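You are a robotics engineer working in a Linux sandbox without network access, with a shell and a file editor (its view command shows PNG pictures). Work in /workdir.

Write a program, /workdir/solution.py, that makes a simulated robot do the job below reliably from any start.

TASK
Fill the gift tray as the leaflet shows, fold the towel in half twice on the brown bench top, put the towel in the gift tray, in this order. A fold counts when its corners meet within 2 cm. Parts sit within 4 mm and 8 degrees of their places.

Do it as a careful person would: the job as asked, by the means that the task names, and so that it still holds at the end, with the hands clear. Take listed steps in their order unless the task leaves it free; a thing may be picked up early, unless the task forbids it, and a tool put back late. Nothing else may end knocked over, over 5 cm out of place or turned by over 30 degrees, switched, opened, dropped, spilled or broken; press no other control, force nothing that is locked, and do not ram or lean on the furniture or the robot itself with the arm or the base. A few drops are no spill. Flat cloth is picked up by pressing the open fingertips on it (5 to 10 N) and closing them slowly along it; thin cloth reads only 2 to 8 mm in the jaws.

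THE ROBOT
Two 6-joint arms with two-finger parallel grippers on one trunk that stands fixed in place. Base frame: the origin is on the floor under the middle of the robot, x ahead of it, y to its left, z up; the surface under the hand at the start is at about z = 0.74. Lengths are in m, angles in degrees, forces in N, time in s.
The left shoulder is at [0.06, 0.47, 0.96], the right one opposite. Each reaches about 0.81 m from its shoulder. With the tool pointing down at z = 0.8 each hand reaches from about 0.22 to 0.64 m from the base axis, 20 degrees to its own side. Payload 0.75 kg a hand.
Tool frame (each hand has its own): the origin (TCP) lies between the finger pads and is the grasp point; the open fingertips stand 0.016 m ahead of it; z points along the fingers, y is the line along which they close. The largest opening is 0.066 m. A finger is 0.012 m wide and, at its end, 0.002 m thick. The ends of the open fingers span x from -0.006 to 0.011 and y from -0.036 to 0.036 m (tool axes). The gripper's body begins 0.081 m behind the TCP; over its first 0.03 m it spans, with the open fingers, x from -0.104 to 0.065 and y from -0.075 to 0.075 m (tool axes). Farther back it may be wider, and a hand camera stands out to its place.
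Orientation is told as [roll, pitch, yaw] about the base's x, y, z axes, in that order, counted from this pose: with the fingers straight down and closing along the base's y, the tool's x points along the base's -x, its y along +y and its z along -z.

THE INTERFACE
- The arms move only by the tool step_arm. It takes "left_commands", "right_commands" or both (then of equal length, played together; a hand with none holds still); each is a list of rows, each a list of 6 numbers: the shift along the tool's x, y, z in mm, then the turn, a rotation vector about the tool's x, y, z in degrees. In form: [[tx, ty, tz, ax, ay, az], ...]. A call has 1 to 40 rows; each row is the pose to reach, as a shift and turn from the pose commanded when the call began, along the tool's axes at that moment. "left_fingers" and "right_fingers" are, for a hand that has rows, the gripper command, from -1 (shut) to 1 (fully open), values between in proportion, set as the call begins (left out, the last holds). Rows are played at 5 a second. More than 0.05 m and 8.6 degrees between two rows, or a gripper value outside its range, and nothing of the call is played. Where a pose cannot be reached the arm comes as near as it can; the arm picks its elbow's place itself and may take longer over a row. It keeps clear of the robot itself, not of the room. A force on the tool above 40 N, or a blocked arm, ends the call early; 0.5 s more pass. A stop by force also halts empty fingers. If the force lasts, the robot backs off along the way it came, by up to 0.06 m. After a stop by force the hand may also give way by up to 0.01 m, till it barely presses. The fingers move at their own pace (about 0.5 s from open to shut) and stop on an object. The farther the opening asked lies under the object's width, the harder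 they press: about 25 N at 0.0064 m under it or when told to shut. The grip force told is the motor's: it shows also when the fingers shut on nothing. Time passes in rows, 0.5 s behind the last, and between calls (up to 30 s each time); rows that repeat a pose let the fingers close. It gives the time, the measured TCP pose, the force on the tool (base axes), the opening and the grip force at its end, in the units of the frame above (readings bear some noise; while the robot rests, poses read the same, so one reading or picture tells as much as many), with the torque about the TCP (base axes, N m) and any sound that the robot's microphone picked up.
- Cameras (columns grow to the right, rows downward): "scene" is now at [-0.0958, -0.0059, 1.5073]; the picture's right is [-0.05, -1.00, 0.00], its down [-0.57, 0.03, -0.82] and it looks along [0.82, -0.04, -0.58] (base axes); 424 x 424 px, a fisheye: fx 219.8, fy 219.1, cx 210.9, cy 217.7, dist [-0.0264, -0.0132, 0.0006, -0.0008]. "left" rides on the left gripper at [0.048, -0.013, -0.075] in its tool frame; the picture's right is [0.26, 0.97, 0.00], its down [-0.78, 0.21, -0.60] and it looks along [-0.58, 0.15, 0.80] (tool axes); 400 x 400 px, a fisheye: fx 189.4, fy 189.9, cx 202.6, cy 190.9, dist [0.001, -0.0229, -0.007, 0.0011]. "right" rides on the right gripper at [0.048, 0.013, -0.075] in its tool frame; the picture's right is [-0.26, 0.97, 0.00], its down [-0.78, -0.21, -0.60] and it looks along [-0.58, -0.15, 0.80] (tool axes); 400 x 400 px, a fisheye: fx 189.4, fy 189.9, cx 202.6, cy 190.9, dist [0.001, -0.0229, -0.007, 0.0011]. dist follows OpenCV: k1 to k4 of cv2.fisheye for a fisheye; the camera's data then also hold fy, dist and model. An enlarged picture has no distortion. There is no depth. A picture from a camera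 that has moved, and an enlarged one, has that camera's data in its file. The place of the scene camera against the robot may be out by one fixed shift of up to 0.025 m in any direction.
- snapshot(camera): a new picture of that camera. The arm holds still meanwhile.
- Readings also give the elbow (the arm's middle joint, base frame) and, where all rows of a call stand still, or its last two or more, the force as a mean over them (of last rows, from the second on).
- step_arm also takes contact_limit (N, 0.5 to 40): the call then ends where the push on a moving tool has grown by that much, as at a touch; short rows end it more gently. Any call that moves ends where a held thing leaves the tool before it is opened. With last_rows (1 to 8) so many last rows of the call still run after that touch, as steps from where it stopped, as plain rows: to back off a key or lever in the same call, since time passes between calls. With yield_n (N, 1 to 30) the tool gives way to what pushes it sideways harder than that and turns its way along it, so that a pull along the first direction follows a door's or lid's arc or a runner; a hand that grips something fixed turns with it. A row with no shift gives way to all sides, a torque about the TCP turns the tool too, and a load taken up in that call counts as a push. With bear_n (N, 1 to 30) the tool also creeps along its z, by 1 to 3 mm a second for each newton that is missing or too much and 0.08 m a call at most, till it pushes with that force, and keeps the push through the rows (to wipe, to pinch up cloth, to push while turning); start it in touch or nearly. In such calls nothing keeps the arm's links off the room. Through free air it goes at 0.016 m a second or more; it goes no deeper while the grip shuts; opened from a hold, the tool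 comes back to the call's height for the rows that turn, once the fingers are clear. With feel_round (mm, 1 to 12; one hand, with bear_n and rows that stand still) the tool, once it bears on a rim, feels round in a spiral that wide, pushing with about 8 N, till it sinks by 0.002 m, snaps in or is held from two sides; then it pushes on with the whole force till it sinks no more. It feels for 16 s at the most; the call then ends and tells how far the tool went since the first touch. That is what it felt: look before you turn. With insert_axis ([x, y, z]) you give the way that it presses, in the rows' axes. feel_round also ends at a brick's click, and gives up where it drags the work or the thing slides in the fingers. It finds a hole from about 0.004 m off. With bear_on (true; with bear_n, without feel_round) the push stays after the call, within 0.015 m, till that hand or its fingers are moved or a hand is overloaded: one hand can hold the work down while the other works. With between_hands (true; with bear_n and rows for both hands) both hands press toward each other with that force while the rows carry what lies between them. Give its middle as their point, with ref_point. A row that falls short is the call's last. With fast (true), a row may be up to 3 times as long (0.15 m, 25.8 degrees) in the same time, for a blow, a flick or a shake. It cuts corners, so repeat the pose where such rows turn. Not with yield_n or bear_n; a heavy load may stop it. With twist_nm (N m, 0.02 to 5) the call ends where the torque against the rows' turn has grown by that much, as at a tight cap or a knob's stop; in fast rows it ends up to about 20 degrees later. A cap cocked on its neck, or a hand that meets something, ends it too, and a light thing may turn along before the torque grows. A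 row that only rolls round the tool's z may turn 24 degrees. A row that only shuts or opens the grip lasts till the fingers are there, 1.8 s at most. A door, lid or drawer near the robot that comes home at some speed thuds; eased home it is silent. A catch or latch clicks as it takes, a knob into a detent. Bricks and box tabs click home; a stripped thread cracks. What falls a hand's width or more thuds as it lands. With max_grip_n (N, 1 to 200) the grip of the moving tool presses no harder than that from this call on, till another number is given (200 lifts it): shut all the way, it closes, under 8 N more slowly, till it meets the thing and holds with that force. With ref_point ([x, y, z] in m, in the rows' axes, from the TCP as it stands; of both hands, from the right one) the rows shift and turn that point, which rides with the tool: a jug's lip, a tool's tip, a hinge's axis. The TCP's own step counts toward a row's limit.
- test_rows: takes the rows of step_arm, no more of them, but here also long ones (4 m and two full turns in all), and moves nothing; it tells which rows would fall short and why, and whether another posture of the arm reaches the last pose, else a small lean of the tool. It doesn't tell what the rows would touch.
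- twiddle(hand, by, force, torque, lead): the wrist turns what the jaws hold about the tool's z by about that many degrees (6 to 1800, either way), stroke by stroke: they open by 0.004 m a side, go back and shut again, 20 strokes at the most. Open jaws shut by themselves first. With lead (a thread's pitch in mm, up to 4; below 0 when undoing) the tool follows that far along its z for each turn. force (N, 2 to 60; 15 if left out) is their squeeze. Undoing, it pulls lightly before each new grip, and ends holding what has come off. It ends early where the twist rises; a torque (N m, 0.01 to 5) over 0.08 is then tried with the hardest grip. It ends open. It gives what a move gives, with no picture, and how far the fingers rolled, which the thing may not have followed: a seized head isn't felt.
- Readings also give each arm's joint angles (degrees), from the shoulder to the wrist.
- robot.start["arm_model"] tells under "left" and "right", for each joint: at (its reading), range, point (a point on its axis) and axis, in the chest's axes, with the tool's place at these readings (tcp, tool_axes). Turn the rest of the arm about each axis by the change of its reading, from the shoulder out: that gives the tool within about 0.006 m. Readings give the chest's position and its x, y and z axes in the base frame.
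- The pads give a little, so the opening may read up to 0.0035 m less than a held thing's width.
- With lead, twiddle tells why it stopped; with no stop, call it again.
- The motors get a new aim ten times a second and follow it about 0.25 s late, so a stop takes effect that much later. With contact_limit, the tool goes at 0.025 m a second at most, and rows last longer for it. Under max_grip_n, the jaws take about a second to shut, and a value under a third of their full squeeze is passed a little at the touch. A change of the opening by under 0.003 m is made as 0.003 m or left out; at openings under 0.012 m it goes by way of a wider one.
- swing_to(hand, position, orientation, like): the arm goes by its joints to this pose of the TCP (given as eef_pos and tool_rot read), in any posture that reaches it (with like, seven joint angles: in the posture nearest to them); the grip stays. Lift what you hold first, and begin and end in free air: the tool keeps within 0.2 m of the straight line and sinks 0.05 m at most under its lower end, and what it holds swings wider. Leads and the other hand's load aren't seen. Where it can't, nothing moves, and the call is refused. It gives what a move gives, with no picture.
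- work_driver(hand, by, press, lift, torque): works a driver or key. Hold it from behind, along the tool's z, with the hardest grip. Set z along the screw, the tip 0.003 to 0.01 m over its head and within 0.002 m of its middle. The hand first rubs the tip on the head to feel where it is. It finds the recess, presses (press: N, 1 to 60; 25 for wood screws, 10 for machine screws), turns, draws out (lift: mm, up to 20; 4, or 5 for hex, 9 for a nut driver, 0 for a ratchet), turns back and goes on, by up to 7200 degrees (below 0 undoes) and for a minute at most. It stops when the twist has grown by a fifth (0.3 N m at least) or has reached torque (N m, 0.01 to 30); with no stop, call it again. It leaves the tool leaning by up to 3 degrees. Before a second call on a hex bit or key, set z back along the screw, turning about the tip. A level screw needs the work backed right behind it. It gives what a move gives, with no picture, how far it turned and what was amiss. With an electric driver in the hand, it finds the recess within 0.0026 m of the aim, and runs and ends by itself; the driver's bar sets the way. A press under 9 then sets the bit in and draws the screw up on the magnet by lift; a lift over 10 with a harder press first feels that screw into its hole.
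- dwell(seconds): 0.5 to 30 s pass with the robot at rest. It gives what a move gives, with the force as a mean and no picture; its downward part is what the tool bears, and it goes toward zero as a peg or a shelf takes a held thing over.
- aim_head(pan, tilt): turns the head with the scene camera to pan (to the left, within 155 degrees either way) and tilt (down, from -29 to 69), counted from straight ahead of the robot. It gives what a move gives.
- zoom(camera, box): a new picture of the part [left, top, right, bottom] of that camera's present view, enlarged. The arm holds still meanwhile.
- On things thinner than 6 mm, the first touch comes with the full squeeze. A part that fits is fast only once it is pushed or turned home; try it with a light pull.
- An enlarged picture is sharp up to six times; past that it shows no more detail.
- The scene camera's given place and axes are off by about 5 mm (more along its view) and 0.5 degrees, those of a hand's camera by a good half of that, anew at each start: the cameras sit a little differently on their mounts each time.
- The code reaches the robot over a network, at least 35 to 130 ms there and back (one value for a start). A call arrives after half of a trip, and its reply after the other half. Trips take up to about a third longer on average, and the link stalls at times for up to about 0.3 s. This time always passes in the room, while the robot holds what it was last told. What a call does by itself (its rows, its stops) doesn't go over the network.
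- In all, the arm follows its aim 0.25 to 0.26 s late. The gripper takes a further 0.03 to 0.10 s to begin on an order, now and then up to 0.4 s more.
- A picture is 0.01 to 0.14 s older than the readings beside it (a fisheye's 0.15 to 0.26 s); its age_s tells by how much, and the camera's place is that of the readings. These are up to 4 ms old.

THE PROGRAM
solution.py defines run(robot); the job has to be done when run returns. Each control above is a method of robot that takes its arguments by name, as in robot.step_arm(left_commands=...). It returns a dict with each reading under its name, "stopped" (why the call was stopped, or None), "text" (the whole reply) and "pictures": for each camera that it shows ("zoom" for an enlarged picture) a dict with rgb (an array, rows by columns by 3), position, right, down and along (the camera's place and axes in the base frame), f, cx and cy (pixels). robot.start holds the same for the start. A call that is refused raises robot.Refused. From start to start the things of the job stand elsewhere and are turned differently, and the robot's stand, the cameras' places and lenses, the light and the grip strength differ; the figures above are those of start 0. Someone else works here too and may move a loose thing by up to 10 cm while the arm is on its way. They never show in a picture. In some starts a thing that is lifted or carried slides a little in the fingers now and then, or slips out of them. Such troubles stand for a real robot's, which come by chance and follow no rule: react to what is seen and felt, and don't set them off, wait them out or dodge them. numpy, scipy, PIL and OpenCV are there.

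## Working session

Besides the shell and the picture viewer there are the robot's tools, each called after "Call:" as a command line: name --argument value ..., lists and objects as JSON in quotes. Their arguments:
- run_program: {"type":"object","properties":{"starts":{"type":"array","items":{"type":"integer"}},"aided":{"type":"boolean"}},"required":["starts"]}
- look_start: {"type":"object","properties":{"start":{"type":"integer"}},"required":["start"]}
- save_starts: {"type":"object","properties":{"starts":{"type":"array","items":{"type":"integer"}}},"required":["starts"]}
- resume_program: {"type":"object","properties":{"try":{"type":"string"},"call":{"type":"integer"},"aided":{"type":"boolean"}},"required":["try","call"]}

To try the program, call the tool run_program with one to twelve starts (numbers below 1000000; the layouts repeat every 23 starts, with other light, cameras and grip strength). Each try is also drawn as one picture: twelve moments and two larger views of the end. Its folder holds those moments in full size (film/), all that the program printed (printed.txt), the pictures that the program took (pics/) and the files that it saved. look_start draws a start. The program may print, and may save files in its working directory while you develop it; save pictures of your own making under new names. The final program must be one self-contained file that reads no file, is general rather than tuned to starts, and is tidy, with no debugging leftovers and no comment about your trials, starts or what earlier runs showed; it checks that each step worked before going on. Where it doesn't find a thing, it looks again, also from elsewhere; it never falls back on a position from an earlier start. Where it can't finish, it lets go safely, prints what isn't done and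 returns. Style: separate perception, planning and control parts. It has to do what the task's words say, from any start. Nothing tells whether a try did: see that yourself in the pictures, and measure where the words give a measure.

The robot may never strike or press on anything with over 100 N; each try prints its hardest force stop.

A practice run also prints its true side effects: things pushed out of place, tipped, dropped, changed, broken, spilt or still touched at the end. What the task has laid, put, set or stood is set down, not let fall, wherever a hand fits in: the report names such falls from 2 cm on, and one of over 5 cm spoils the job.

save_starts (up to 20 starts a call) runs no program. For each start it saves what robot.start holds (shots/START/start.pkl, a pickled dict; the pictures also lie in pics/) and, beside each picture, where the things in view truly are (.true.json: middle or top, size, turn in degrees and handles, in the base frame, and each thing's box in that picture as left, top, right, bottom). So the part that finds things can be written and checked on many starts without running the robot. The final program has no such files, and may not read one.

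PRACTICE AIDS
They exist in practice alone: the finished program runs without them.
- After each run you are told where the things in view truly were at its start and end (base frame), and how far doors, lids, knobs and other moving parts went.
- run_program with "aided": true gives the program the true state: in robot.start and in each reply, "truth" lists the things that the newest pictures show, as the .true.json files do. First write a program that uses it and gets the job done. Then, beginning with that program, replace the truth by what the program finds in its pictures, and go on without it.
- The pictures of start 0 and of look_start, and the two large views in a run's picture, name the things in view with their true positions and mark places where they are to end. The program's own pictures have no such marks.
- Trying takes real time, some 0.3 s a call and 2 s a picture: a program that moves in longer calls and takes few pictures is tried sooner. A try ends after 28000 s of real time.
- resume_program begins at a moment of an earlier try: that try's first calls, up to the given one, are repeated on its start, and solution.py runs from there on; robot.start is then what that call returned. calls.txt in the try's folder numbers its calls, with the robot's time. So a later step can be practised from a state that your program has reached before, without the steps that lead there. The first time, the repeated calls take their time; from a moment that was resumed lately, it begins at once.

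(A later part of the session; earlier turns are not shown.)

```bash
cd /workdir && cat src/62_cloth_hands.py src/75_folding.py src/90_run.py exp/u1.py
```

```text
class ClothHands:
    """Pinches cloth up, carries it and lets it go."""

    PRESSED_STACK, SCOOP_OPENINGS = 0.0105, (0.05, 0.036, 0.022)

    def __init__(self, place):
        self.place, self.room, self.arms = place, place.room, place.arms

    def tips(self, hand):
        return tips_of(self.arms.tool(hand))

    def holds(self, hand):
        return 0.0012 < self.arms.opening(hand) < 0.03

    def pose(self, hand, hold):
        pose = plan_hold(self.room, hand, hold)[0]
        if pose is None:
            raise Setback(f"the {hand} hand does not reach the towel")
        return pose

    def hover(self, hand, hold, opening, height):
        """Brings the open hand over a hold, leaning further if that is too high for it."""
        pose = shifted(self.pose(hand, hold), height * UP)
        if self.room.reach(hand, pose) < 0.05:
            pose = self.pose(hand, hold.moved(height * UP))
        self.place.travel(hand, pose, opening)

    def _pressing(self, hand):
        return {"bear_n": 6.5, "insert_axis": (self.arms.tool(hand)[:3, :3].T @ -UP).tolist()}

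    def press(self, hand, hold, pinch):
        """Presses the open fingertips on the cloth and the bench."""
        pose = self.pose(hand, hold)
        across = heading(hold.ridge + np.pi / 2)
        aim = shifted(pose, 0.002 * unit((CHAINS[hand].shoulder - hold.point) * [1.0, 1.0, 0.0]))
        self.arms.sink(hand, aim, (0.04 + pinch.thickness,))
        for attempt in range(3):
            self.arms.sink(hand, aim, (0.022 + pinch.thickness, 0.007 + pinch.thickness / 2))
            self.arms.grip({hand: pinch.opening}, 7, **self._pressing(hand))
            drift = (self.arms.tool(hand) - pose)[:3, 3] @ across
            note("  pressed", hand, 1000 * drift, 1000 * (self.tips(hand) - hold.point), "tilt", np.degrees(np.arccos(-pose[2, 2])), "reach", np.degrees(self.room.reach(hand, pose)))
            if abs(drift) < 0.006 or attempt == 2:
                break
            self.arms.line(hand, shifted(self.arms.tool(hand), 0.03 * UP), 0.015)
            aim = shifted(aim, -0.8 * drift * across)

    def scoop(self, hand, hold, pinch):
        """Slides the outer finger under a stack, which the inner one keeps pinned."""
        side, axes = np.sign(hold.slant), self.arms.tool(hand)[:3, :3]
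        inward = side * heading(hold.ridge + np.pi / 2)
        pin = self.tips(hand) + pinch.opening / 2 * np.cos(hold.slant) * inward
        for opening in self.SCOOP_OPENINGS:
            slant = side * np.arcsin(self.PRESSED_STACK / opening)
            point = pin - opening / 2 * np.cos(slant) * inward
            point[2] = self.tips(hand)[2]
            path = pose_line(self.arms.tool(hand), on_tips(
                point, rotation((slant - hold.slant) * heading(hold.ridge)) @ axes), 0.01)
            self.arms.trace({hand: path + path[-1:] * 4}, {hand: opening}, True, **self._pressing(hand))

    def shut(self, hand):
        """Shuts the pressing fingers along the cloth, and lifts them a little."""
        self.arms.grip({hand: 0.0}, 7, max_grip_n=40, **self._pressing(hand))
        note("  pinched", hand, self.arms.opening(hand))
        self.shift({hand: 0.012 * UP}, 0.008)
        if not self.holds(hand):
            raise Setback(f"the {hand} hand did not get hold of the towel")

    def sweep(self, keys, step=0.015):
        """Takes the hands through their holds."""
        paths = plan_sweep(self.room, {hand: self.arms.tool(hand) for hand in keys[0]}, keys, step)
        if paths is None:
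            raise Setback("the hands cannot take the towel that way")
        self.arms.follow(paths)
        note("  at", [(round(np.degrees(min(map(CHAINS[h].margin, paths[h])))), self.arms.opening(h), (1000 * (self.tips(h) - [0, 0, BENCH_Z])).round().astype(int).tolist()) for h in paths])

    def carry(self, keys, step=0.015):
        self.sweep(keys, step)
        if not all(map(self.holds, keys[0])):
            raise Setback("the towel slipped from the fingers")

    def shift(self, shifts, step):
        paths = {hand: pose_line(self.arms.tool(hand), shifted(self.arms.tool(hand), shift), step)
                 for hand, shift in shifts.items()}
        self.arms.follow({hand: [CHAINS[hand].limited(self.room.calibration.joints(hand, pose))
                                 for pose in path] for hand, path in paths.items()})

    def let_go(self, key, opening, outward):
        """Opens the hands at their holds and draws them off, so that the corners fall outward."""
        self.arms.grip(dict.fromkeys(key, opening), 4)
        self.sweep([{hand: hold.moved(outward[hand] + lift * UP) for hand, hold in key.items()}
                    for lift in (0.014, 0.09)], 0.009)


# ======================================================================================
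# The job: folding the towel and laying it in the tray
# ======================================================================================

class Folding:
    """Folds the towel in half twice and lays it in the tray."""

    def __init__(self, place):
        self.place, self.room, self.arms, self.eyes = place, place.room, place.arms, place.eyes
        self.hands = ClothHands(place)

    def outline(self, around=None, height=0.004):
        """The towel's outline in a close view of these points, or of wherever it is."""
        if around is None:
            around = Outline(self.eyes.glance("scene")).points
        bounds = box_corners(np.min(around, axis=0) - [0.05, 0.05, 0.0],
                             np.max(around, axis=0) + [0.05, 0.05, 0.02])
        outline = Outline(self.eyes.close_up("scene", bounds), height)
        check_towel()
        return outline

    def hem_at(self, site):
        """The site of the short edge that lies about at this one, or None."""
        around = apply(site, box_corners([-0.04, -0.17, 0.0], [0.15, 0.17, 0.0]))
        hems = [hem for hem in self.outline(around).hems()
                if np.linalg.norm(hem.middle - site[:3, 3]) < 0.12
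                and abs(wrap(hem.facing - yaw_of(site))) < 0.6]
        note("hem", [(h.start[:2] * 1000, h.end[:2] * 1000, round(h.length, 3), round(np.degrees(h.facing))) for h in hems])
        return hems[0].site if hems else None

    def corner_near(self, camera, point, inward, doubt, height=0.004):
        """The corner that a camera sees within `doubt` of a point."""
        view = (self.eyes.close_up(camera, point + 0.1 * circle(4)) if camera == "scene"
                else self.eyes.glance(camera))
        corners = Outline(view, height, point).corners()
        note("corner", camera, point[:2] * 1000, round(np.degrees(inward)), [(c.point[:2] * 1000, round(np.degrees(c.inward)), round(np.degrees(c.skew))) for c in corners])
        check_towel()
        corners = [corner for corner in corners if np.linalg.norm(corner.point - point) < doubt
                   and abs(wrap(corner.inward - inward)) < 0.8]
        if not corners:
            raise Setback("the towel's corner is not where it should be")
        return min(corners, key=lambda corner: np.linalg.norm(corner.point - point))

    def nip(self, hand, point, inward, pinch, flip=False):
        """Takes the corner that lies about at a point."""
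        self.hands.hover(hand, pinch.hold(point, inward, flip), pinch.opening, 0.07)
        corner = self.corner_near(hand, point, inward, 0.03, 0.004 + 0.6 * pinch.thickness)
        self.hands.press(hand, pinch.hold(corner.point, inward, flip), pinch)
        self.hands.shut(hand)

    def take_hem(self, outline):
        """Takes a short edge by both its corners."""
        hems = outline.hems()
        note("hems", [(h.start[:2] * 1000, h.end[:2] * 1000, round(h.length, 3), round(np.degrees(h.facing))) for h in hems])
        if not hems:
            raise Setback("no short edge of the towel lies open")
        hem = hems[0]
        drag = plan_drag(self.room, hem, hem.start + 0.25 * heading(hem.facing))
        self.nip("left", hem.start, hem.facing - np.pi / 4, ONE_LAYER)
        self.hands.carry([{"left": drag}], 0.012)
        way = drag.ridge + np.pi / 4
        point, inward = drag.point - 0.02 * UP + 0.235 * heading(way), way + 0.7 * np.pi
        self.hands.hover("right", ONE_LAYER.hold(point, inward), ONE_LAYER.opening, 0.13)
        corner = self.corner_near("right", point, inward, 0.1)
        self.nip("right", corner.point, corner.inward, ONE_LAYER)

    def hang(self, site):
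        """Lifts the towel by its short edge till it hangs free over the site."""
        start = levelled(Hem(*map(self.hands.tips, HANDS)).site)
        change = difference(site, start)
        keys = [hem_holds(nudged(start, share * change + [0, aside, 0, 0, 0, 0]), 0.0, height)
                for share, aside, height in ((0.0, 0.03, 0.12), (0.25, 0.05, 0.25), (0.6, 0.04, 0.38))]
        self.hands.carry([*keys, hem_holds(site, *HANGING)], 0.018)

    def lay_half(self, site):
        """Lays the lower half of the towel on the bench. Returns the site of its edge."""
        aim = site @ frame([-0.03, -0.015, 0.0])
        self.hang(aim)
        for attempt in range(3):
            self.hands.carry([hem_holds(aim, *key) for key in LAYING])
            landed = self.hem_at(site)
            cost = np.inf if landed is None else square_cost(self.room, landed)
            note("site", site[:2, 3] * 1000, np.degrees(yaw_of(site)), "cost", cost, square_cost(self.room, site))
            if cost < square_cost(self.room, site) + 1.5 * 2 ** attempt:
                return landed
            before = aim
            if landed is not None:
                aim = nudged(aim, 0.8 * difference(site, landed))
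            self.hands.carry([hem_holds(before, *LAYING[2]), hem_holds(before, *LAYING[1]),
                              hem_holds(aim, *HANGING)])
        raise Setback("the towel's lower edge does not come to lie where it can be folded")

    def fold_once(self, outline):
        site = plan_site(self.room)
        self.take_hem(outline)
        site = self.lay_half(site)
        self.hands.carry([hem_holds(site @ frame([0.0, -HEAD_START, 0.0]), *key) for key in RETURNING[:2]])
        seen = self.hem_at(site)
        site = (site if seen is None else seen) @ frame([0.0, -HEAD_START, 0.0])
        self.hands.carry([hem_holds(site, *key) for key in RETURNING[2:]], 0.012)
        self.hands.let_go(hem_holds(site, *RETURNING[-1]), 0.016,
                          {hand: 0.03 * unit(site[:3, :2] @ [-1.0, SIDE[hand]]) for hand in HANDS})

    def fold_again(self, square):
        """Brings the square's left side over to its right side."""
        yaw = bearing(square[2:].mean(0) - square[:2].mean(0))
        drift = -0.025 * heading(yaw + NEAR_NIP)
        self.nip("right", square[0], yaw + NEAR_NIP, TWO_LAYERS, True)
        self.hands.shift({"right": 0.016 * heading(yaw - 0.4)}, 0.01)
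        self.nip("left", square[3] + drift, yaw + FAR_NIP, TWO_LAYERS, True)
        corner = frame(square[1] + 0.02 * heading(yaw + np.pi / 2), about_z(yaw))
        self.hands.carry([side_holds(corner, *key) for key in RAISING], 0.012)
        corner[:3, 3] = self.corner_near("scene", corner[:3, 3], yaw + np.pi / 4, 0.05, 0.008).point
        self.hands.carry([side_holds(corner, *key) for key in LOWERING], 0.012)
        self.hands.let_go(side_holds(corner, *LOWERING[-1]), 0.018,
                          {"right": -0.03 * heading(yaw + 0.95), "left": 0.02 * heading(yaw - 0.95)})

    def deliver(self, packet):
        """Takes the packet by its loose corners and pulls it into the tray over an end wall."""
        yaw = bearing(packet[2:].mean(0) - packet[:2].mean(0))
        corner = frame(packet[1], about_z(yaw))
        self.eyes.find_tray()
        entry = plan_entry(self.room, corner)
        if entry is None:
            raise Setback("the right hand cannot take the towel into the tray")
        note("entry", entry.goal[:2] * 1000, np.degrees(entry.tail), entry.flip)
        self.hands.hover("right", FOUR_LAYERS.hold(*scoop_line(corner), entry.flip), FULL_OPENING, 0.08)
        corner[:3, 3] = self.corner_near("right", packet[1], yaw + np.pi / 4, 0.03, 0.009).point
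        start, tail = scoop_line(corner)
        hold = FOUR_LAYERS.hold(start, tail, entry.flip)
        self.hands.press("right", hold, FOUR_LAYERS)
        self.hands.scoop("right", hold, FOUR_LAYERS)
        self.hands.shut("right")
        self.hands.carry([trailing_hold(start, tail, entry.flip, *key) for key in (
            (0.055, 0.05, 25), (0.08, 0.14, 25), (0.10, 0.28, 15), (0.08, CARRYING_HEIGHT, 0))])
        self.arms.follow({"right": joint_line("right", self.arms.joints("right"), self.room.calibration.joints(
            "right", self.hands.pose("right", entry.key(*ENTERING[0])["right"])), 0.015)})
        self.hands.carry([entry.key(*key) for key in ENTERING[1:2]])
        self.eyes.close_up("scene", self.eyes.around(TRAY, 0.05))
        self.hands.carry([entry.key(*key) for key in ENTERING[2:]], 0.014)
        self.hands.let_go(entry.key(*ENTERING[-1]), 0.03, {"right": -0.025 * heading(entry.tail)})

    def shape(self, height):
        self.place.park(*HANDS)
        corners = self.outline(height=height).quadrangle()
        note("SHAPE", corners[:, :2].ravel() * 1000, np.linalg.norm(corners - np.roll(corners, -1, axis=0), axis=1) * 1000)
        check_folds()
        return corners

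    def run(self):
        self.place.park(*HANDS)
        self.fold_once(self.outline())
        self.fold_again(self.shape(0.008))
        self.deliver(self.shape(0.012))
        self.shape(0.016)


def run(robot):
    place = Workplace(robot)
    place.survey()
    check_all(place)
    Filling(place).run()
    Folding(place).run()


def experiment(place):
    Folding(place).run()
```

```bash
cd /workdir && cat src/50_planning.py src/60_control.py
```

```text
# ======================================================================================
# Planning: free space, grasps and paths
# ======================================================================================

GRIP_POINT = np.array([0.003, 0.0, 0.004])
AMPLE = 0.085
ROW_STEP, ROW_TURN = 0.03, np.radians(7.0)
PARKED = {hand: frame([0.28, 0.62 * SIDE[hand], 1.06], TOOL_DOWN) for hand in HANDS}


class Room:
    """What stands on the bench, and how far an arm stays from it."""

    def __init__(self, calibration):
        self.calibration = calibration
        self.poses = {}

    def changed(self, poses):
        """This room with some things moved, or gone where their pose is None."""
        room = Room(self.calibration)
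        room.poses = {thing: pose for thing, pose in {**self.poses, **poses}.items()
                      if pose is not None}
        return room

    def gap(self, points, without=()):
        """The least distance from the things, the bench, the robot's stand and the next table."""
        x, y, z = points.T
        return min(self.thing_gap(points, without), z.min() - BENCH_Z,
                   np.maximum(x - 0.17, z - 0.80).min(), np.maximum(y + 0.72, z - 0.95).min())

    def thing_gap(self, points, without=()):
        """The least distance of the points from the things on the bench, AMPLE at the most."""
        gap = AMPLE
        for thing, pose in self.poses.items():
            if thing in without:
                continue
            low, high = apply(pose, thing.bounds).min(0), apply(pose, thing.bounds).max(0)
            near = points[np.all((points > low - AMPLE) & (points < high + AMPLE), axis=1)]
            if len(near):
                gap = min(gap, thing.distance(apply(inverse(pose), near)).min())
        return float(gap)

    def reach(self, hand, tool):
        """How far the joints stay from their limits at this tool pose, in radians."""
        return CHAINS[hand].margin(self.calibration.joints(hand, tool))

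    def arm_gap(self, hand, joints, shape, without=()):
        """The gap of an arm whose tool carries the points `shape`."""
        elbow, wrist, _ = CHAINS[hand].links(joints)
        tool = self.calibration.tool(hand, joints)
        spine = np.vstack([between(elbow, wrist, 6), between(wrist, apply(tool, [0, 0, -0.12]), 3)])
        return min(self.gap(apply(tool, shape), without), self.gap(spine, without) - WRIST_RADIUS)


def eased(count):
    """Shares of a way for `count` rows that start and end gently."""
    share = np.arange(1, count + 1) / count
    return share - 0.6 * np.sin(2 * np.pi * share) / (2 * np.pi)


def joint_line(hand, start, end, step=ROW_STEP):
    """Rows of joint angles that sweep from one posture to another."""
    poses = [CHAINS[hand].forward(start + share * (end - start)) for share in np.linspace(0, 1, 9)]
    moves = np.array([difference(b, a) for a, b in itertools.pairwise(poses)])
    count = 8 * 1.6 * max(np.linalg.norm(moves[:, :3], axis=1).max() / (1.4 * step),
                          np.linalg.norm(moves[:, 3:], axis=1).max() / ROW_TURN)
    return [start + share * (end - start) for share in eased(max(1, int(np.ceil(count))))]


def pose_line(start, end, step=ROW_STEP):
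    """Tool poses along the straight line from one to another."""
    change = difference(end, start)
    count = 1.6 * max(np.linalg.norm(change[:3]) / (1.4 * step), np.linalg.norm(change[3:]) / ROW_TURN)
    return [nudged(start, share * change) for share in eased(max(1, int(np.ceil(count))))]


def plan_travel(room, hand, start, end, shape, without=()):
    """Rows of joint angles from one posture to another that keep clear of things, or None."""
    chain = CHAINS[hand]

    def raised(joints, lift, pull):
        pose = chain.forward(joints)
        inward = unit((chain.shoulder - pose[:3, 3]) * [1.0, 1.0, 0.0])
        return chain.limited(chain.backward(shifted(pose, lift * UP + pull * inward)))

    def gap(joints):
        return room.arm_gap(hand, joints, shape, without)

    level = max(chain.forward(start)[2, 3], chain.forward(end)[2, 3])
    ends = gap(start), gap(end)
    best, best_lack = None, 0.008
    for lift, pull in ((None, 0.0), (0.0, 0.0), (0.04, 0.0), (0.08, 0.0), (0.08, 0.06),
                       (0.13, 0.03), (0.13, 0.12), (0.2, 0.1)):
        vias = [] if lift is None else [
            raised(joints, level + lift - chain.forward(joints)[2, 3], pull)
            for joints in (start, end)]
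        rows = [row for a, b in itertools.pairwise([start, *vias, end])
                for row in joint_line(hand, a, b)]
        tips = np.array([chain.forward(row)[:3, 3] for row in rows])
        wanted = np.min([np.full(len(rows), 0.03)] + [
            least - 0.001 + 0.15 * np.linalg.norm(tips - chain.forward(joints)[:3, 3], axis=1)
            for least, joints in zip(ends, (start, end))], axis=0)
        lack = max(need - gap(row) for need, row in zip(wanted, rows))
        if lack <= 0:
            return rows
        if lack < best_lack:
            best, best_lack = rows, lack
    return best


def plan_tray_views(room, hand, tray):
    """Tool poses, as different as may be, from which a hand's camera sees the tray."""
    middle = apply(tray, TRAY.middle)
    toward = bearing(middle - CHAINS[hand].shoulder)
    mount = room.calibration.mount(hand)
    sight = unit([-0.35, 0.08 * SIDE[hand], 0.93])
    wishes = ((0, 0, 0), (0, 5, 85), (0, 5, -85), (40, 30, -30), (-40, 30, 30), (0, 35, 0))
    if hand == "left":
        wishes = ((0, 30, 0), (0, 45, 60), (0, 45, -60), (-25, 20, 10))
    poses = []
    for swing, tilt, spin in np.radians(wishes):
        for distance, lean in itertools.product((0.27, 0.32, 0.38, 0.45, 0.53), (0.0, 0.2, 0.4)):
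            axes = tool_axes(toward + swing, tilt + lean, spin)
            pose = frame(middle - axes @ (distance * sight + mount[:3, 3]), axes)
            joints = room.calibration.joints(hand, pose)
            if room.reach(hand, pose) > 0.1 and room.arm_gap(
                    hand, joints, gripper_points(FULL_OPENING)) > 0.039:
                poses.append(pose)
                break
    return poses


@dataclass
class Transfer:
    """One way to carry a part. `grip` is the tool's pose in its frame as the jaws close."""
    part: Part
    hand: str
    grip: np.ndarray
    goal: np.ndarray
    cost: float
    final: bool = False


# The jaws' play on each side and the least gap from other things, when taking and when releasing.
TAKING, RELEASING = (0.010, 0.006), (0.0035, 0.003)
RELEASE_HEIGHT = 0.002


def squared(part, grip):
    """The grip once the closing jaws have turned a box to face them."""
    skew = 0.0 if part.round else wrap(bearing(grip[:3, 1]), np.pi / 2)
    return frame(axes=about_z(-skew)) @ grip


def gripped(part, grip):
    """The part's pose in the tool's frame once the jaws have shut at this grip."""
    held = inverse(squared(part, grip))
    return shifted(held, [0.0, -apply(held, grip[2, 3] * UP)[1], 0.0])


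def grip_width(part, grip):
    between_jaws = part.cloud[part.cloud[:, 2] > grip[2, 3] - 0.018]
    return float(np.ptp(between_jaws @ grip[:3, 1]))


def open_for(part, grip, play):
    return round(min(FULL_OPENING, grip_width(part, grip) + 2 * play), 3)


def hover_height(part, pose, tool):
    """How far over a grasp the fingertips are well above the part."""
    return max(0.04, apply(pose, part.cloud)[:, 2].max() + 0.035 - tool[2, 3])


def grasp_cost(room, hand, part, pose, grip, purpose):
    """The cost of lowering the hand to this grip on the part at `pose`; inf if it cannot."""
    play, least_gap = purpose
    tool = pose @ grip
    column = [shifted(tool, share * hover_height(part, pose, tool) * UP) for share in (0, 0.5, 1)]
    postures = [room.calibration.joints(hand, each) for each in column[::2]]
    reach = min(map(CHAINS[hand].margin, postures))
    if reach < np.radians(3.0):
        return np.inf
    shape = gripper_points(open_for(part, grip, play))
    if part.distance(apply(grip, shape)).min() < 0.002:
        return np.inf
    gap = AMPLE
    for each in column:
        gap = min(gap, room.gap(apply(each, shape), [part]))
        if gap < least_gap:
            return np.inf
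    return (0.2 * (2 * least_gap / min(gap, 0.02)) ** 2 + 0.5 * ramp(reach, 0.35, 0.05)
            + 0.05 * postures[0][5] ** 2 + 0.1 * postures[0][3] ** 2)


def plan_transfer(room, hand, part, goals, tilts, skews=(0,)):
    """The cheapest way for a hand to take the part and stand it at one of the goals, or None."""
    pose = room.poses[part]
    yaws = np.radians(np.arange(0, 360, 15) if part.round else
                      np.add.outer([0, 90, 180, 270], skews).ravel())
    best = None
    for tilt, height in itertools.product(np.radians(tilts), part.grips):
        cost = 1.5 * tilt ** 2 + 0.25 * (height > part.grips[0])
        if best is not None and cost + 0.1 > best.cost:
            continue
        grips = [frame(height * UP, tool_axes(yaw, tilt)) @ frame(-GRIP_POINT) for yaw in yaws]
        takes = [(grasp_cost(room, hand, part, pose, grip, TAKING)
                  + 12 * max(0.0, grip_width(part, grip) - 2 * part.half.min())
                  + 4 * np.linalg.norm(difference(squared(part, grip), grip)[3:]), grip)
                 for grip in grips if grip_width(part, grip) < FULL_OPENING - 0.01]
        takes = sorted((take for take in takes if take[0] < np.inf), key=lambda take: take[0])
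        for take_cost, grip in takes[:1 if part.round else 4]:
            for goal, turn in itertools.product(goals, yaws if part.round else (0.0, np.pi)):
                goal = goal @ frame(axes=about_z(turn))
                total = cost + take_cost + grasp_cost(
                    room, hand, part, shifted(goal, RELEASE_HEIGHT * UP), squared(part, grip),
                    RELEASING)
                if total < (np.inf if best is None else best.cost):
                    best = Transfer(part, hand, grip, goal, total)
    return best


def plan_insertion(room, part):
    """A transfer by the right hand straight into the part's pocket, or None."""
    seat = room.poses[TRAY] @ TRAY.seat(part)
    plan = plan_transfer(room, "right", part, [seat], (0, 10, -10, 20, -20, 30, 40))
    return plan and dataclasses.replace(plan, final=True)


def plan_relay(room, part, spots):
    """A transfer by either hand to a free spot from where the part is easy to insert, or None."""
    start = room.poses[part][:3, 3]
    post = np.array([0.03, 0.06, 0.09])[:, None] * UP
    crowding = np.array([AMPLE - room.thing_gap(spot + post, [part]) for spot in spots])
    spans = {hand: np.linalg.norm((spots - CHAINS[hand].shoulder)[:, :2], axis=1) for hand in HANDS}
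    ways = np.linalg.norm(spots - start, axis=1)
    turns = np.radians([0] if part.round else [0, 30, 60, 90, 120, 150])
    plans = []
    for hand in HANDS:
        drawback = (12 * crowding + 0.5 * ways + 10.0 * (ways < 0.08)
                    + 8 * np.maximum(spans["right"] - 0.5, 0) + 4 * np.maximum(spans[hand] - 0.55, 0))
        for _ in range(min(4, len(spots))):
            spot = spots[np.argmin(drawback)]
            drawback[np.linalg.norm(spots - spot, axis=1) < 0.06] += 100.0
            first = plan_transfer(room, hand, part, [frame(spot, about_z(turn)) for turn in turns],
                                  (0, 15, -15, 30, 40, 50, 60, 75, 90), (0, 12, -12, 24, -24))
            if first is None:
                continue
            second = plan_insertion(room.changed({part: first.goal}), part)
            if second:
                plans.append(dataclasses.replace(first, cost=first.cost + second.cost))
                break
    return min(plans, key=lambda plan: plan.cost, default=None)


def plan_delivery(room, plan, spots):
    """A new goal for a part in the hand: its pocket if that was meant, else a free spot; or None."""
    part, hand, grip = plan.part, plan.hand, squared(plan.part, plan.grip)
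    yaws = np.radians(np.arange(0, 360, 15))
    seat = room.poses[TRAY] @ TRAY.seat(part)
    goals = [(seat @ frame(axes=about_z(yaw)), True) for yaw in yaws[::1 if part.round else 12]
             if plan.final]
    spans = np.linalg.norm((spots - CHAINS["right"].shoulder)[:, :2], axis=1)
    goals += [(frame(spot, about_z(yaw)), False)
              for spot in spots[np.argsort(np.abs(spans - 0.45))[:200:8]] for yaw in yaws[::3]]
    plans = [Transfer(part, hand, grip, goal, 5.0 * (not final) + grasp_cost(
        room, hand, part, shifted(goal, RELEASE_HEIGHT * UP), grip, RELEASING), final)
        for goal, final in goals]
    return min((plan for plan in plans if plan.cost < np.inf), key=lambda plan: plan.cost,
               default=None)


def plan_next(room, waiting, spots):
    """The next transfer. Parts that will be hard to reach in their turn are moved closer first."""
    seats = {part: room.poses[TRAY] @ TRAY.seat(part) for part in waiting}
    later = {part: room.changed({other: seats[other] for other in waiting[:index]})
             for index, part in enumerate(waiting)}
    direct = {part: plan_insertion(later[part], part) for part in waiting}
    awkward = [part for part in waiting if direct[part] is None or direct[part].cost > 3.0]
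    for part in awkward:
        relay = plan_relay(room, part, spots)
        if relay and (direct[part] is None or relay.cost < direct[part].cost - 0.5):
            return relay
    for part in awkward:
        if direct[part] or part is not waiting[0] and plan_relay(later[part], part, spots):
            continue
        others = sorted((other for other in waiting if other is not part), key=lambda other:
                        np.linalg.norm((room.poses[other] - room.poses[part])[:3, 3]))
        for blockers in (*itertools.combinations(others[:4], 1), *itertools.combinations(others[:4], 2)):
            if plan_relay(room.changed(dict.fromkeys(blockers)), part, spots):
                for blocker in blockers:
                    if relay := plan_relay(room, blocker, spots):
                        return relay
    return direct[waiting[0]]


# ======================================================================================
# Control: soft arms with friction
# ======================================================================================

class Setback(Exception):
    """A step did not work out."""


class Defeat(Exception):
    """The job cannot be finished."""


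def read_pose(readings, hand):
    turn = Rotation.from_euler("xyz", readings[f"{hand}_tool_rot"], degrees=True)
    return frame(readings[f"{hand}_eef_pos"], turn.as_matrix() @ TOOL_DOWN)


class Arms:
    """Moves the arms. Their commands run ahead by what gravity and friction will take back."""

    SLACK = np.radians([0.12, 0.72, 0.33, 0.14, 0.18, 0.12])
    MOST_BIAS = np.radians([0.4, 0.8, 0.7, 0.7, 0.7, 0.7])
    CALL_ROWS, LONGEST_STEP, WIDEST_TURN = 40, 0.047, np.radians(8.2)

    def __init__(self, robot, calibration):
        self.robot, self.calibration = robot, calibration
        self.readings = robot.start
        self.lead, self.bias = ({hand: np.zeros(6) for hand in HANDS} for _ in range(2))
        self.command = {hand: self.joints(hand) - self.sag(hand, self.joints(hand)) for hand in HANDS}
        self.drag = 0.0

    def joints(self, hand):
        return CHAINS[hand].backward(read_pose(self.readings, hand))

    def tool(self, hand):
        return self.calibration.tool(hand, self.joints(hand))

    def opening(self, hand):
        return self.readings[f"{hand}_width"]

    def push(self, hand):
        """The upward force on the tool; the joints' friction shows in it too."""
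        return self.readings[f"{hand}_force"][2]

    @staticmethod
    def sag(hand, joints):
        """How far the arm's own weight bends each joint."""
        chain = CHAINS[hand]
        elbow, wrist, tool = chain.links(joints)
        levers = (np.diff([chain.shoulder, elbow, wrist, apply(tool, [0.0, 0.0, -0.1])], axis=0)
                  @ heading(chain.sign * joints[0]))
        return np.radians([0.0, levers @ [2.4, 1.55, 0.8], levers @ [0.0, 1.75, 1.0], 0.0,
                           0.8 * levers[2], 0.0])

    def _learn(self, hand):
        """Splits how far the command leads an arm at rest into friction and a lasting bias."""
        joints = self.joints(hand)
        ahead = self.command[hand] + self.sag(hand, joints) - joints
        self.lead[hand] = np.clip(ahead - self.bias[hand], -self.SLACK, self.SLACK)
        self.bias[hand] = np.clip(ahead - self.lead[hand], -self.MOST_BIAS, self.MOST_BIAS)

    def _aims(self, hand, path):
        aims, before = [], self.joints(hand)
        for joints in path:
            self.lead[hand] = np.clip(self.lead[hand] + 8 * (joints - before), -self.SLACK, self.SLACK)
            self.bias[hand] *= np.exp(-np.abs(joints - before).max() / 0.4)
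            aims.append(joints - self.sag(hand, joints) + self.lead[hand] + self.bias[hand])
            before = joints
        return aims

    def swing(self, hand, pose):
        """Swings an arm to a pose in free air. From then on its command is known exactly."""
        joints = self.calibration.joints(hand, pose)
        aim = joints - self.sag(hand, joints)
        tool = CHAINS[hand].forward(aim)
        turn = Rotation.from_matrix(tool[:3, :3] @ TOOL_DOWN).as_euler("xyz", degrees=True)
        try:
            self.readings = self.robot.swing_to(hand=hand, position=tool[:3, 3].tolist(),
                                                orientation=turn.tolist())
        except self.robot.Refused:
            return
        self.command[hand] = self.joints(hand) if self.readings["stopped"] else aim
        self._learn(hand)

    def _in_short_steps(self, aims):
        """The aims of each hand, with more put between where a step is too long."""
        ways = {hand: np.array([self.command[hand], *aims[hand]]) for hand in aims}
        steps = np.array([[difference(b, a) for a, b in itertools.pairwise(
            map(CHAINS[hand].forward, way))] for hand, way in ways.items()])
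        counts = np.ceil(np.maximum(np.linalg.norm(steps[..., :3], axis=2) / self.LONGEST_STEP,
                                    np.linalg.norm(steps[..., 3:], axis=2) / self.WIDEST_TURN)
                         .max(0) + 1e-9).astype(int)
        return {hand: [a + (b - a) * share / count
                       for (a, b), count in zip(itertools.pairwise(way), counts)
                       for share in range(1, count + 1)] for hand, way in ways.items()}

    def _play(self, aims, openings, **options):
        aims = self._in_short_steps(aims)
        for hand, opening in openings.items():
            options[f"{hand}_fingers"] = float(np.clip(2 * opening / FULL_OPENING - 1, -1, 1))
        for at in range(0, len(next(iter(aims.values()))), self.CALL_ROWS):
            for hand, way in aims.items():
                origin = inverse(CHAINS[hand].forward(self.command[hand]))
                rows = [origin @ CHAINS[hand].forward(aim) for aim in way[at:at + self.CALL_ROWS]]
                options[f"{hand}_commands"] = [
                    np.r_[1000 * row[:3, 3], np.degrees(rotation_vector(row[:3, :3]))].tolist()
                    for row in rows]
            try:
                self.readings = self.robot.step_arm(**options)
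            except self.robot.Refused as refusal:
                raise Setback(f"a move was refused: {refusal}") from None
            trouble = self.readings["stopped"] or (
                "did not get there" if "out of reach" in self.readings["text"] else None)
            for hand, way in aims.items():
                self.command[hand] = (self.joints(hand) if trouble or "bear_n" in options
                                      else way[:at + self.CALL_ROWS][-1])
            if trouble:
                raise Setback(f"the arm {trouble}")

    def follow(self, paths, openings=None, touching=False, **options):
        """Takes each hand along its rows of joint angles, at the same time."""
        length = 1 + max(map(len, paths.values()))
        self._play({hand: self._aims(hand, [*path, *path[-1:] * (length - len(path))])
                    for hand, path in paths.items()}, openings or {}, **options)
        if not touching:
            for hand in paths:
                self._learn(hand)

    def trace(self, paths, openings=None, touching=False, **options):
        """Takes each hand along its rows of tool poses, at the same time."""
        self.follow({hand: [self.calibration.joints(hand, pose) for pose in path]
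                     for hand, path in paths.items()}, openings, touching, **options)

    def line(self, hand, pose, step=ROW_STEP, touching=False):
        self.trace({hand: pose_line(self.tool(hand), pose, step)}, touching=touching)

    def miss(self, hand, pose):
        """How far the tool is from a pose, a turn counting by its effect 5 cm away."""
        return float(np.linalg.norm(difference(pose, self.tool(hand)) * np.repeat([1.0, 0.05], 3)))

    def sink(self, hand, pose, heights, tolerance=0.0):
        """Lowers the tool toward a pose by slow steps, till it is within `tolerance` of above it.

        Steps that keep going down turn few joints back, so friction spoils them least.
        """
        self.drag = 0.0
        for height in heights:
            goal = shifted(pose, height * UP)
            self.line(hand, goal, max(0.002, 0.2 * self.miss(hand, goal)))
            self.drag = max(self.drag, self.push(hand))
            note("  sink", height, 1000 * difference(self.tool(hand), goal))
            if np.linalg.norm((goal - self.tool(hand))[:2, 3]) < tolerance:
                break

    def feel_down(self, hand, pose, heights):
        """Goes on from `sink` by short steps till something bears the tool; returns its height."""
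        for height in heights:
            self.line(hand, shifted(pose, height * UP), 0.003, touching=True)
            reached = (self.tool(hand) - pose)[2, 3]
            note("  feel", height, 1000 * difference(self.tool(hand), pose), self.push(hand), self.drag)
            if self.push(hand) > self.drag + 4.5 or reached > height + 0.006:
                break
        return reached

    def grip(self, openings, rows=3, **options):
        """Sets the openings of the hands while the arms stand still."""
        self._play({hand: [self.command[hand]] * rows for hand in openings}, openings, **options)
```

```bash
cd /workdir && cat src/65_looking.py src/70_filling.py
```

```text
# ======================================================================================
# Control: using the cameras
# ======================================================================================

class Eyes:
    """Takes pictures and keeps the room up to date with what they show."""

    def __init__(self, robot, arms, room):
        self.robot, self.arms, self.room = robot, arms, room
        self.calibration = room.calibration
        self.lenses, self.balances = dict(robot.start["pictures"]), {}
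        self.bench_edge = 0.2

    def _view(self, camera, picture):
        view = View(picture, self.calibration.camera(camera, reported_pose(picture)),
                    self.balances.get(camera))
        pieces = []
        for hand in HANDS:
            joints, opening = self.arms.joints(hand), self.arms.opening(hand)
            tool = self.calibration.tool(hand, joints)
            if camera == hand:
                pieces += [apply(tool, piece) for piece in finger_pieces(opening)]
            else:
                pieces += arm_pieces(hand, CHAINS[hand].backward(tool), opening)
        return view.without(pieces, 0.008 if camera == "scene" else 0.025)

    def glance(self, camera):
        """The camera's whole view, with the robot masked out."""
        picture = self.lenses[camera] = self.robot.snapshot(camera=camera)["pictures"][camera]
        view = self._view(camera, picture)
        self.balances.setdefault(camera, view.balance)
        return view

    def close_up(self, camera, points):
        """An enlarged view that holds these points."""
        pose = (self.calibration.camera(camera, reported_pose(self.lenses[camera]))
                if camera == "scene" else self.arms.tool(camera) @ self.calibration.mount(camera))
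        wide = View(self.lenses[camera], pose)
        at = wide.project(points)
        half = np.clip(np.ptp(at, axis=0).max() / 2 + 3, wide.size[0] / 12, wide.size[0] / 3.5)
        middle = np.clip((at.min(0) + at.max(0)) / 2, half, wide.size - half - 1)
        box = np.round(np.r_[middle - half, middle + half]).astype(int).tolist()
        return self._view(camera, self.robot.zoom(camera=camera, box=box)["pictures"]["zoom"])

    def past_parts(self, view, target=None, beyond=None):
        """The view without the parts, or without those that may hide the point `beyond`."""
        limit = np.inf if beyond is None else np.linalg.norm((beyond - view.eye)[:2])
        return view.without([piece for part in PARTS if part is not target and part in self.room.poses
                             and np.linalg.norm((self.room.poses[part][:3, 3] - view.eye)[:2]) < limit
                             for piece in placed(part, self.room.poses[part])], 0.004)

    def around(self, thing, margin):
        """Points that bound a thing and a margin round it."""
        corners = apply(self.room.poses[thing], thing.bounds)
        return np.vstack([corners + margin * way for way in circle(4)])

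    def bench_spots(self, spacing):
        """Spots on the bench, outside the tray and in front of the leaflet."""
        spots = np.array(list(itertools.product(np.arange(self.bench_edge, 0.86, spacing),
                                                np.arange(-0.68, 0.55, spacing), [BENCH_Z])))
        keep = np.any(np.abs(apply(inverse(self.room.poses[TRAY]), spots)[:, :2])
                      > TRAY.HALF + 0.005, axis=1)
        if LEAFLET in self.room.poses:
            keep &= LEAFLET.distance(apply(inverse(self.room.poses[LEAFLET]), spots)) > 0.008
        return spots[keep]

    def free_spots(self):
        """Spots where the scene camera sees bare bench all round."""
        view, spots = self.glance("scene"), self.bench_spots(0.02)
        ring = np.vstack([radius * circle(12) for radius in (0.02, 0.04, 0.055)])
        bare = sample(view.colour("brown") * view.open, view.project(spots[:, None] + ring))
        return spots[(bare.min(1) > 0.15) & (spots[:, 1] > -0.5)
                     & (spots[:, 0] > self.bench_edge + 0.055)]

    def find_tray(self):
        """Looks for the tray with the scene camera. Returns the close view and its free fit."""
        for _ in range(3):
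            guess = spot_tray(self.past_parts(self.glance("scene")))
            if guess is not None:
                self.room.poses[TRAY] = guess
                view = self.past_parts(self.close_up("scene", self.around(TRAY, 0.02)))
                fit = sight_tray([view], guess, 0.015, 0.015)
                if fit is not None:
                    self.room.poses[TRAY] = fit_pose([view], TRAY, standing_at(levelled(fit.pose)),
                                                     [0.01, 0.01, 0.03]).pose
                    return view, fit
        raise Setback("the gift tray is not to be seen")

    def follow_tray(self, view):
        """The tray's pose as a view shows it near its known place, or None."""
        known = self.room.poses[TRAY]
        fit = fit_pose([self.past_parts(view)], TRAY, lambda v: nudged(known, v),
                       [0.006, 0.006, 0.002, 0.005, 0.005, 0.02], reaches=(8, 5, 3, 2.5, 2.5))
        note("tray", fit.matched, fit.expected, 1000 * fit.values)
        if fit.support < 0.5 or fit.matched < 40:
            return None
        self.room.poses[TRAY] = levelled(fit.pose)
        return fit.pose

    def find_parts(self, view, parts, spots):
        """Looks for parts that stand at any of the spots. Returns those that it does not find."""
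        for part in parts:
            self.room.poses.pop(part, None)
        missing, seen = list(parts), view
        while missing:
            fits = {part: fit for part in missing if (fit := spot_standing(seen, part, spots))}
            if not fits:
                break
            best = max(fit.support for fit in fits.values())
            for part, fit in fits.items():
                if fit.support >= min(best, 0.7):
                    note("found", part.name, fit.matched, fit.expected, fit.pose[:2, 3] * 1000)
                    self.room.poses[part] = fit.pose
                    missing.remove(part)
            seen = self.past_parts(view)
        return missing

    def follow_part(self, view, part):
        """The pose, as a hand's camera sees it, of a part that stands near its known place; or None."""
        known = self.room.poses[part]
        view = self.past_parts(view, part, known[:3, 3])
        spread = np.array([0.005, 0.005, 0.003, 0.008, 0.008, 1e-6 if part.round else 0.08])

        def place(v):
            return nudged(known, v)

        fit = max((fit_pose([view], NearPart(part), place, spread, start, (8, 5, 4, 3, 2.5, 2.5))
                   for start in (None, search_pose(view, part, place, spread))),
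                  key=lambda each: each.matched)
        note("follow", part.name, fit.matched, fit.expected, 1000 * fit.values)
        if fit.support < 0.5 or fit.matched < 25 or not shows_colour(view, part, fit.pose):
            return None
        self.room.poses[part] = levelled(fit.pose)
        return fit.pose

    def held_pose(self, view, hand, part, expected, measured):
        """The pose of a held part in the tool's frame, or None.

        An `expected` pose that was `measured` stands unless the part has clearly slid.
        """
        tool, model = view.pose @ inverse(self.calibration.mount(hand)), NearPart(part)
        spread = np.array([0.002, 0.0015, 0.0015, 0.012, 0.012, 1e-6 if part.round else 0.04, 0.0])
        spread = spread * (0.2 if measured else 1.0) + [0, 0, 0, 0, 0, 0, 0.005]

        def place(v):
            return shifted(tool @ frame(v[:3], rotation(v[3:6])) @ expected, -v[6] * UP)

        fits = [fit_pose([view], model, place, spread, [0, 0, 0, 0, 0, 0, slide], (5, 4, 3, 2.5, 2.5))
                for slide in (0.0, 0.005, 0.01, 0.016)]
        best = max(fits, key=lambda fit: fit.support - 8 * abs(fit.values[6]))
        if measured and abs(best.values[6]) < 0.0015:
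            best.pose = tool @ expected
        note("held", part.name, [(f.matched, f.expected) for f in fits], 1000 * best.values)
        return inverse(tool) @ best.pose if best.support > 0.35 and best.matched > 20 else None

    def is_seated(self, view, part):
        """Whether the view shows the part in its pocket; None if too little of it is in sight."""
        seat = self.room.poses[TRAY] @ TRAY.seat(part)
        fit = fit_pose([self.past_parts(view, part, seat[:3, 3])], UpperPart(part),
                       lambda v: nudged(seat, v), [0.002, 0.002, 0.003, 0.03, 0.03, 0.03])
        note("seated", part.name, fit.matched, fit.expected, 1000 * fit.values)
        if fit.expected < 25:
            return None
        return fit.support > 0.45 and fit.values[2] < 0.007


# ======================================================================================
# The job: surveying the bench and filling the tray
# ======================================================================================

def persist(work, recover, patience):
    """Does the work; after each setback, up to `patience` times, it recovers and goes on."""
    for attempt in range(patience + 1):
        try:
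            if attempt:
                recover()
            return work()
        except Setback as setback:
            print(f"Setback: {setback}.")
            reason = str(setback)
    raise Defeat(reason)


class Workplace:
    """The robot at its bench: finds its bearings and moves its arms about safely."""

    HEAD = {"pan": 0.0, "tilt": 50.0}

    def __init__(self, robot):
        self.robot = robot
        self.calibration = Calibration({
            hand: inverse(read_pose(robot.start, hand)) @ reported_pose(robot.start["pictures"][hand])
            for hand in HANDS})
        self.room = Room(self.calibration)
        self.arms = Arms(robot, self.calibration)
        self.eyes = Eyes(robot, self.arms, self.room)

    def route(self, hand, pose, opening=None, load=None):
        """Rows to a tool pose. `load` is a part and its pose in the tool's frame."""
        shape = gripper_points(round(max(opening or 0.0, self.arms.opening(hand)), 3))
        if load:
            shape = np.vstack([shape, scattered(apply(load[1], load[0].cloud[::5]), 0.012)])
        rows = plan_travel(self.room, hand, self.arms.joints(hand),
                           self.calibration.joints(hand, pose), shape, load[:1] if load else ())
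        if rows is None:
            raise Setback(f"there is no clear way for the {hand} hand")
        return rows

    def travel(self, hand, pose, opening=None, load=None):
        self.arms.follow({hand: self.route(hand, pose, opening, load)},
                         {} if opening is None else {hand: opening})

    def back_off(self, hand):
        """Lifts a hand that is low down, as far as it can go straight up."""
        tool = self.arms.tool(hand)
        for lift in np.arange(BENCH_Z + 0.2 - tool[2, 3], 0.01, -0.02):
            if self.room.reach(hand, shifted(tool, lift * UP)) > 0.0:
                self.arms.line(hand, shifted(tool, lift * UP), 0.015)
                return

    def parking(self, hand, load):
        """Where a hand waits; with a load, it keeps its slant."""
        if load is None:
            return PARKED[hand]
        axes = self.arms.tool(hand)[:3, :3]
        poses = [frame(PARKED[hand][:3, 3] + [0.1, 0.0, -0.06], about_z(turn) @ axes)
                 for turn in np.radians(np.arange(0, 360, 15))]
        return max(poses, key=lambda pose: self.room.reach(hand, pose))

    def park(self, *hands):
        """Takes the hands out of the scene camera's way."""
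        paths = {hand: self.route(hand, PARKED[hand]) for hand in hands
                 if self.arms.miss(hand, PARKED[hand]) > 0.03}
        if paths:
            self.arms.follow(paths)

    def survey(self):
        """Finds the tray, the leaflet and the parts, and calibrates the arms on the tray."""
        for hand in HANDS:
            self.arms.swing(hand, PARKED[hand])
        self.park(*HANDS)
        self.robot.aim_head(**self.HEAD)
        for _ in range(3):
            view, fit = self.eyes.find_tray()
            self.calibration.restart(self.room.poses[TRAY])
            self.calibration.add("scene", view, fit)
            self.find_things(PARTS)
            counts = [self.show_tray_to(hand) for hand in ("right", "left")]
            self.eyes.find_tray()
            moved = difference(self.room.poses[TRAY], self.calibration.tray)
            note("survey", counts, moved * 1000)
            if counts[0] >= 3 and counts[1] >= 2 and np.linalg.norm(moved[[0, 1, 5]] * [1, 1, 0.2]) < 0.005:
                self.find_things(PARTS)
                return
        raise Setback("the cameras do not agree on where the gift tray is")

    def show_tray_to(self, hand):
        """Calibrates an arm by views of the tray. Returns how many of them were of use."""
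        count = 0
        self.room.poses[TRAY] = self.calibration.tray
        for pose in plan_tray_views(self.room, hand, self.calibration.tray):
            self.travel(hand, pose, FULL_OPENING)
            view = self.eyes.past_parts(self.eyes.glance(hand))
            fit = sight_tray([view], self.calibration.tray, 0.012, 0.03 if count else 0.06)
            note("sight", hand, fit and (fit.matched, fit.expected, fit.values * 1000))
            if fit is not None:
                self.calibration.add(hand, view, fit)
                count += 1
        self.park(hand)
        return count

    def find_things(self, parts):
        """Finds the leaflet and these parts with the scene camera. Returns the parts not found."""
        view = self.eyes.glance("scene")
        self.eyes.bench_edge, leaflet = spot_bench_edge(view), spot_leaflet(view)
        if leaflet is not None:
            self.room.poses[LEAFLET] = leaflet
        spots = self.eyes.bench_spots(0.004)
        for x, y in ((0.48, -0.06), (0.42, 0.25), (0.40, -0.42), (0.65, 0.0)):
            if parts:
                middle = np.array([x, y, BENCH_Z])
                view = self.eyes.close_up("scene", middle + box_corners([-0.24, -0.23, 0], [0.24, 0.23, 0.08]))
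                parts = self.eyes.find_parts(view, parts,
                                             spots[np.abs(spots - middle).max(1) < 0.28])
        return parts


class Filling:
    """Puts the parts in their pockets, in the leaflet's order."""

    DEPTH = TRAY.POCKET_TOP - TRAY.FLOOR

    def __init__(self, place):
        self.place, self.room, self.arms, self.eyes = place, place.room, place.arms, place.eyes
        self.waiting = list(PARTS)
        self.plan = self.held = None

    def run(self):
        persist(self.work, self.recover, 10)

    def work(self):
        while self.waiting:
            if self.held is None:
                self.choose()
                self.take()
            if self.plan.final:
                self.insert()
                self.waiting.remove(self.plan.part)
            else:
                self.stand()

    def recover(self):
        """Backs off after a setback and finds out where everything is now."""
        if self.plan:
            part, hand = self.plan.part, self.plan.hand
            if self.held is not None and not self.holds():
                self.held = None
            self.place.back_off(hand)
            self.place.travel(hand, self.place.parking(hand, self.load), load=self.load)
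        self.eyes.find_tray()
        view = self.eyes.close_up("scene", self.eyes.around(TRAY, 0.06))
        free = [part for part in PARTS if self.held is None or part is not self.plan.part]
        seated = [part for part in PARTS if part not in self.waiting]
        for part in free:
            self.room.poses[part] = self.room.poses[TRAY] @ TRAY.seat(part)
            if part in self.waiting:
                del self.room.poses[part]
        missing = self.place.find_things([part for part in free if part not in seated])
        for part in missing:
            if self.eyes.is_seated(view, part):
                self.room.poses[part] = self.room.poses[TRAY] @ TRAY.seat(part)
                self.waiting.remove(part)
            else:
                raise Defeat(f"the {part.name} is not to be found")
        if self.held is not None:
            self.plan = plan_delivery(self.room, self.plan, self.eyes.free_spots())
            if self.plan is None:
                raise Defeat("there is no place to put down what the hand holds")

    @property
    def load(self):
        return None if self.held is None else (self.plan.part, self.held)

    def holds(self):
        width = grip_width(self.plan.part, inverse(self.held))
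        return abs(self.arms.opening(self.plan.hand) - width) < 0.009

    def choose(self):
        self.plan = plan_next(self.room, self.waiting, self.eyes.free_spots())
        if self.plan is None:
            raise Setback(f"the {self.waiting[0].name} is out of reach")
        note("PLAN", self.plan.part.name, self.plan.hand, self.plan.final, self.plan.cost, np.degrees(np.arccos(-self.plan.grip[2, 2])))
        self.place.park(*(hand for hand in HANDS if hand != self.plan.hand))

    def take(self):
        part, hand, grip = self.plan.part, self.plan.hand, self.plan.grip
        known = self.room.poses[part]
        rise = hover_height(part, known, known @ grip)
        self.place.travel(hand, shifted(known @ grip, rise * UP), open_for(part, grip, TAKING[0]))
        pose = self.eyes.follow_part(self.eyes.glance(hand), part)
        if pose is None:
            raise Setback(f"the {part.name} is not where it was")
        check(part, pose)
        self.arms.sink(hand, pose @ grip, (rise - 0.015, 0.016, 0.006, 0.0))
        if self.arms.miss(hand, pose @ grip) > 0.008:
            raise Setback(f"something is in the way to the {part.name}")
        self.arms.grip({hand: 0.0}, 5)
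        tool = self.arms.tool(hand)
        self.held = gripped(part, inverse(pose) @ tool)
        note("width", self.arms.opening(hand), grip_width(part, inverse(self.held)))
        if not self.holds():
            self.held = None
            self.arms.grip({hand: open_for(part, grip, TAKING[0])})
            raise Setback(f"the jaws missed the {part.name}")
        del self.room.poses[part]
        self.arms.line(hand, shifted(tool, rise * UP), 0.015)
        self.measure_held(self.eyes.glance(hand), False)

    def measure_held(self, view, measured=True):
        part, hand = self.plan.part, self.plan.hand
        held = self.eyes.held_pose(view, hand, part, self.held, measured) if self.holds() else None
        if held is None:
            raise Setback(f"the {part.name} is not in the hand as it was")
        self.held = held
        check(part, self.arms.tool(hand) @ held)

    def stand(self):
        part, hand, goal = self.plan.part, self.plan.hand, self.plan.goal
        self.place.travel(hand, shifted(goal, 0.045 * UP) @ inverse(self.held), load=self.load)
        self.measure_held(self.eyes.glance(hand))
        tool = goal @ inverse(self.held)
        self.arms.sink(hand, tool, (0.028, 0.016, 0.009))
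        if self.arms.feel_down(hand, tool, (0.003, -0.002, -0.006, -0.010)) > 0.012:
            raise Setback(f"something is in the way of the {part.name}")
        self.release(goal, TAKING[0] / 2)
        if self.eyes.follow_part(self.eyes.glance(hand), part) is None:
            raise Setback(f"the {part.name} does not stand where it was put")
        check(part, self.room.poses[part])

    def release(self, pose, play):
        """Lets go of the part, which stands at `pose`, and lifts the hand."""
        part, hand, tool = self.plan.part, self.plan.hand, self.arms.tool(self.plan.hand)
        check_seat(part)
        self.arms.grip({hand: min(FULL_OPENING, self.arms.opening(hand) + 2 * play + 0.002)}, 4)
        self.held, self.room.poses[part] = None, pose
        self.arms.line(hand, shifted(tool, hover_height(part, pose, tool) * UP), 0.012)

    def sight_pocket(self, pocket):
        """Looks at the held part and the tray. Returns the pose that the part is to have."""
        part, hand = self.plan.part, self.plan.hand
        view = self.eyes.glance(hand)
        self.measure_held(view)
        tray = self.eyes.follow_tray(view.without(placed(part, self.arms.tool(hand) @ self.held), 0.02))
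        if tray is None:
            raise Setback("the gift tray is not where it was")
        return tray @ pocket

    def insert(self):
        part, hand, seat = self.plan.part, self.plan.hand, self.plan.goal
        pocket = inverse(self.room.poses[TRAY]) @ seat
        self.place.travel(hand, shifted(seat, 0.075 * UP) @ inverse(self.held), load=self.load)
        seat = self.sight_pocket(pocket)
        for _ in range(2):
            self.arms.sink(hand, seat @ inverse(self.held), self.DEPTH + np.array([0.03, 0.017]))
            tool = self.sight_pocket(pocket) @ inverse(self.held)
            self.arms.sink(hand, tool, self.DEPTH + np.array([0.010, 0.007, 0.005]), 0.001)
            check_seat(part)
            if self.arms.feel_down(hand, tool, (0.019, 0.013, 0.004, -0.002, -0.006, -0.010)) < 0.011:
                break
        else:
            self.plan = dataclasses.replace(self.plan, final=False)
            raise Setback(f"the {part.name} meets the rim of its pocket")
        self.release(self.room.poses[TRAY] @ pocket, RELEASING[0])
        if self.eyes.is_seated(self.eyes.glance(hand), part) is False:
            raise Setback(f"the {part.name} does not sit in its pocket")
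        check_seat(part)
```

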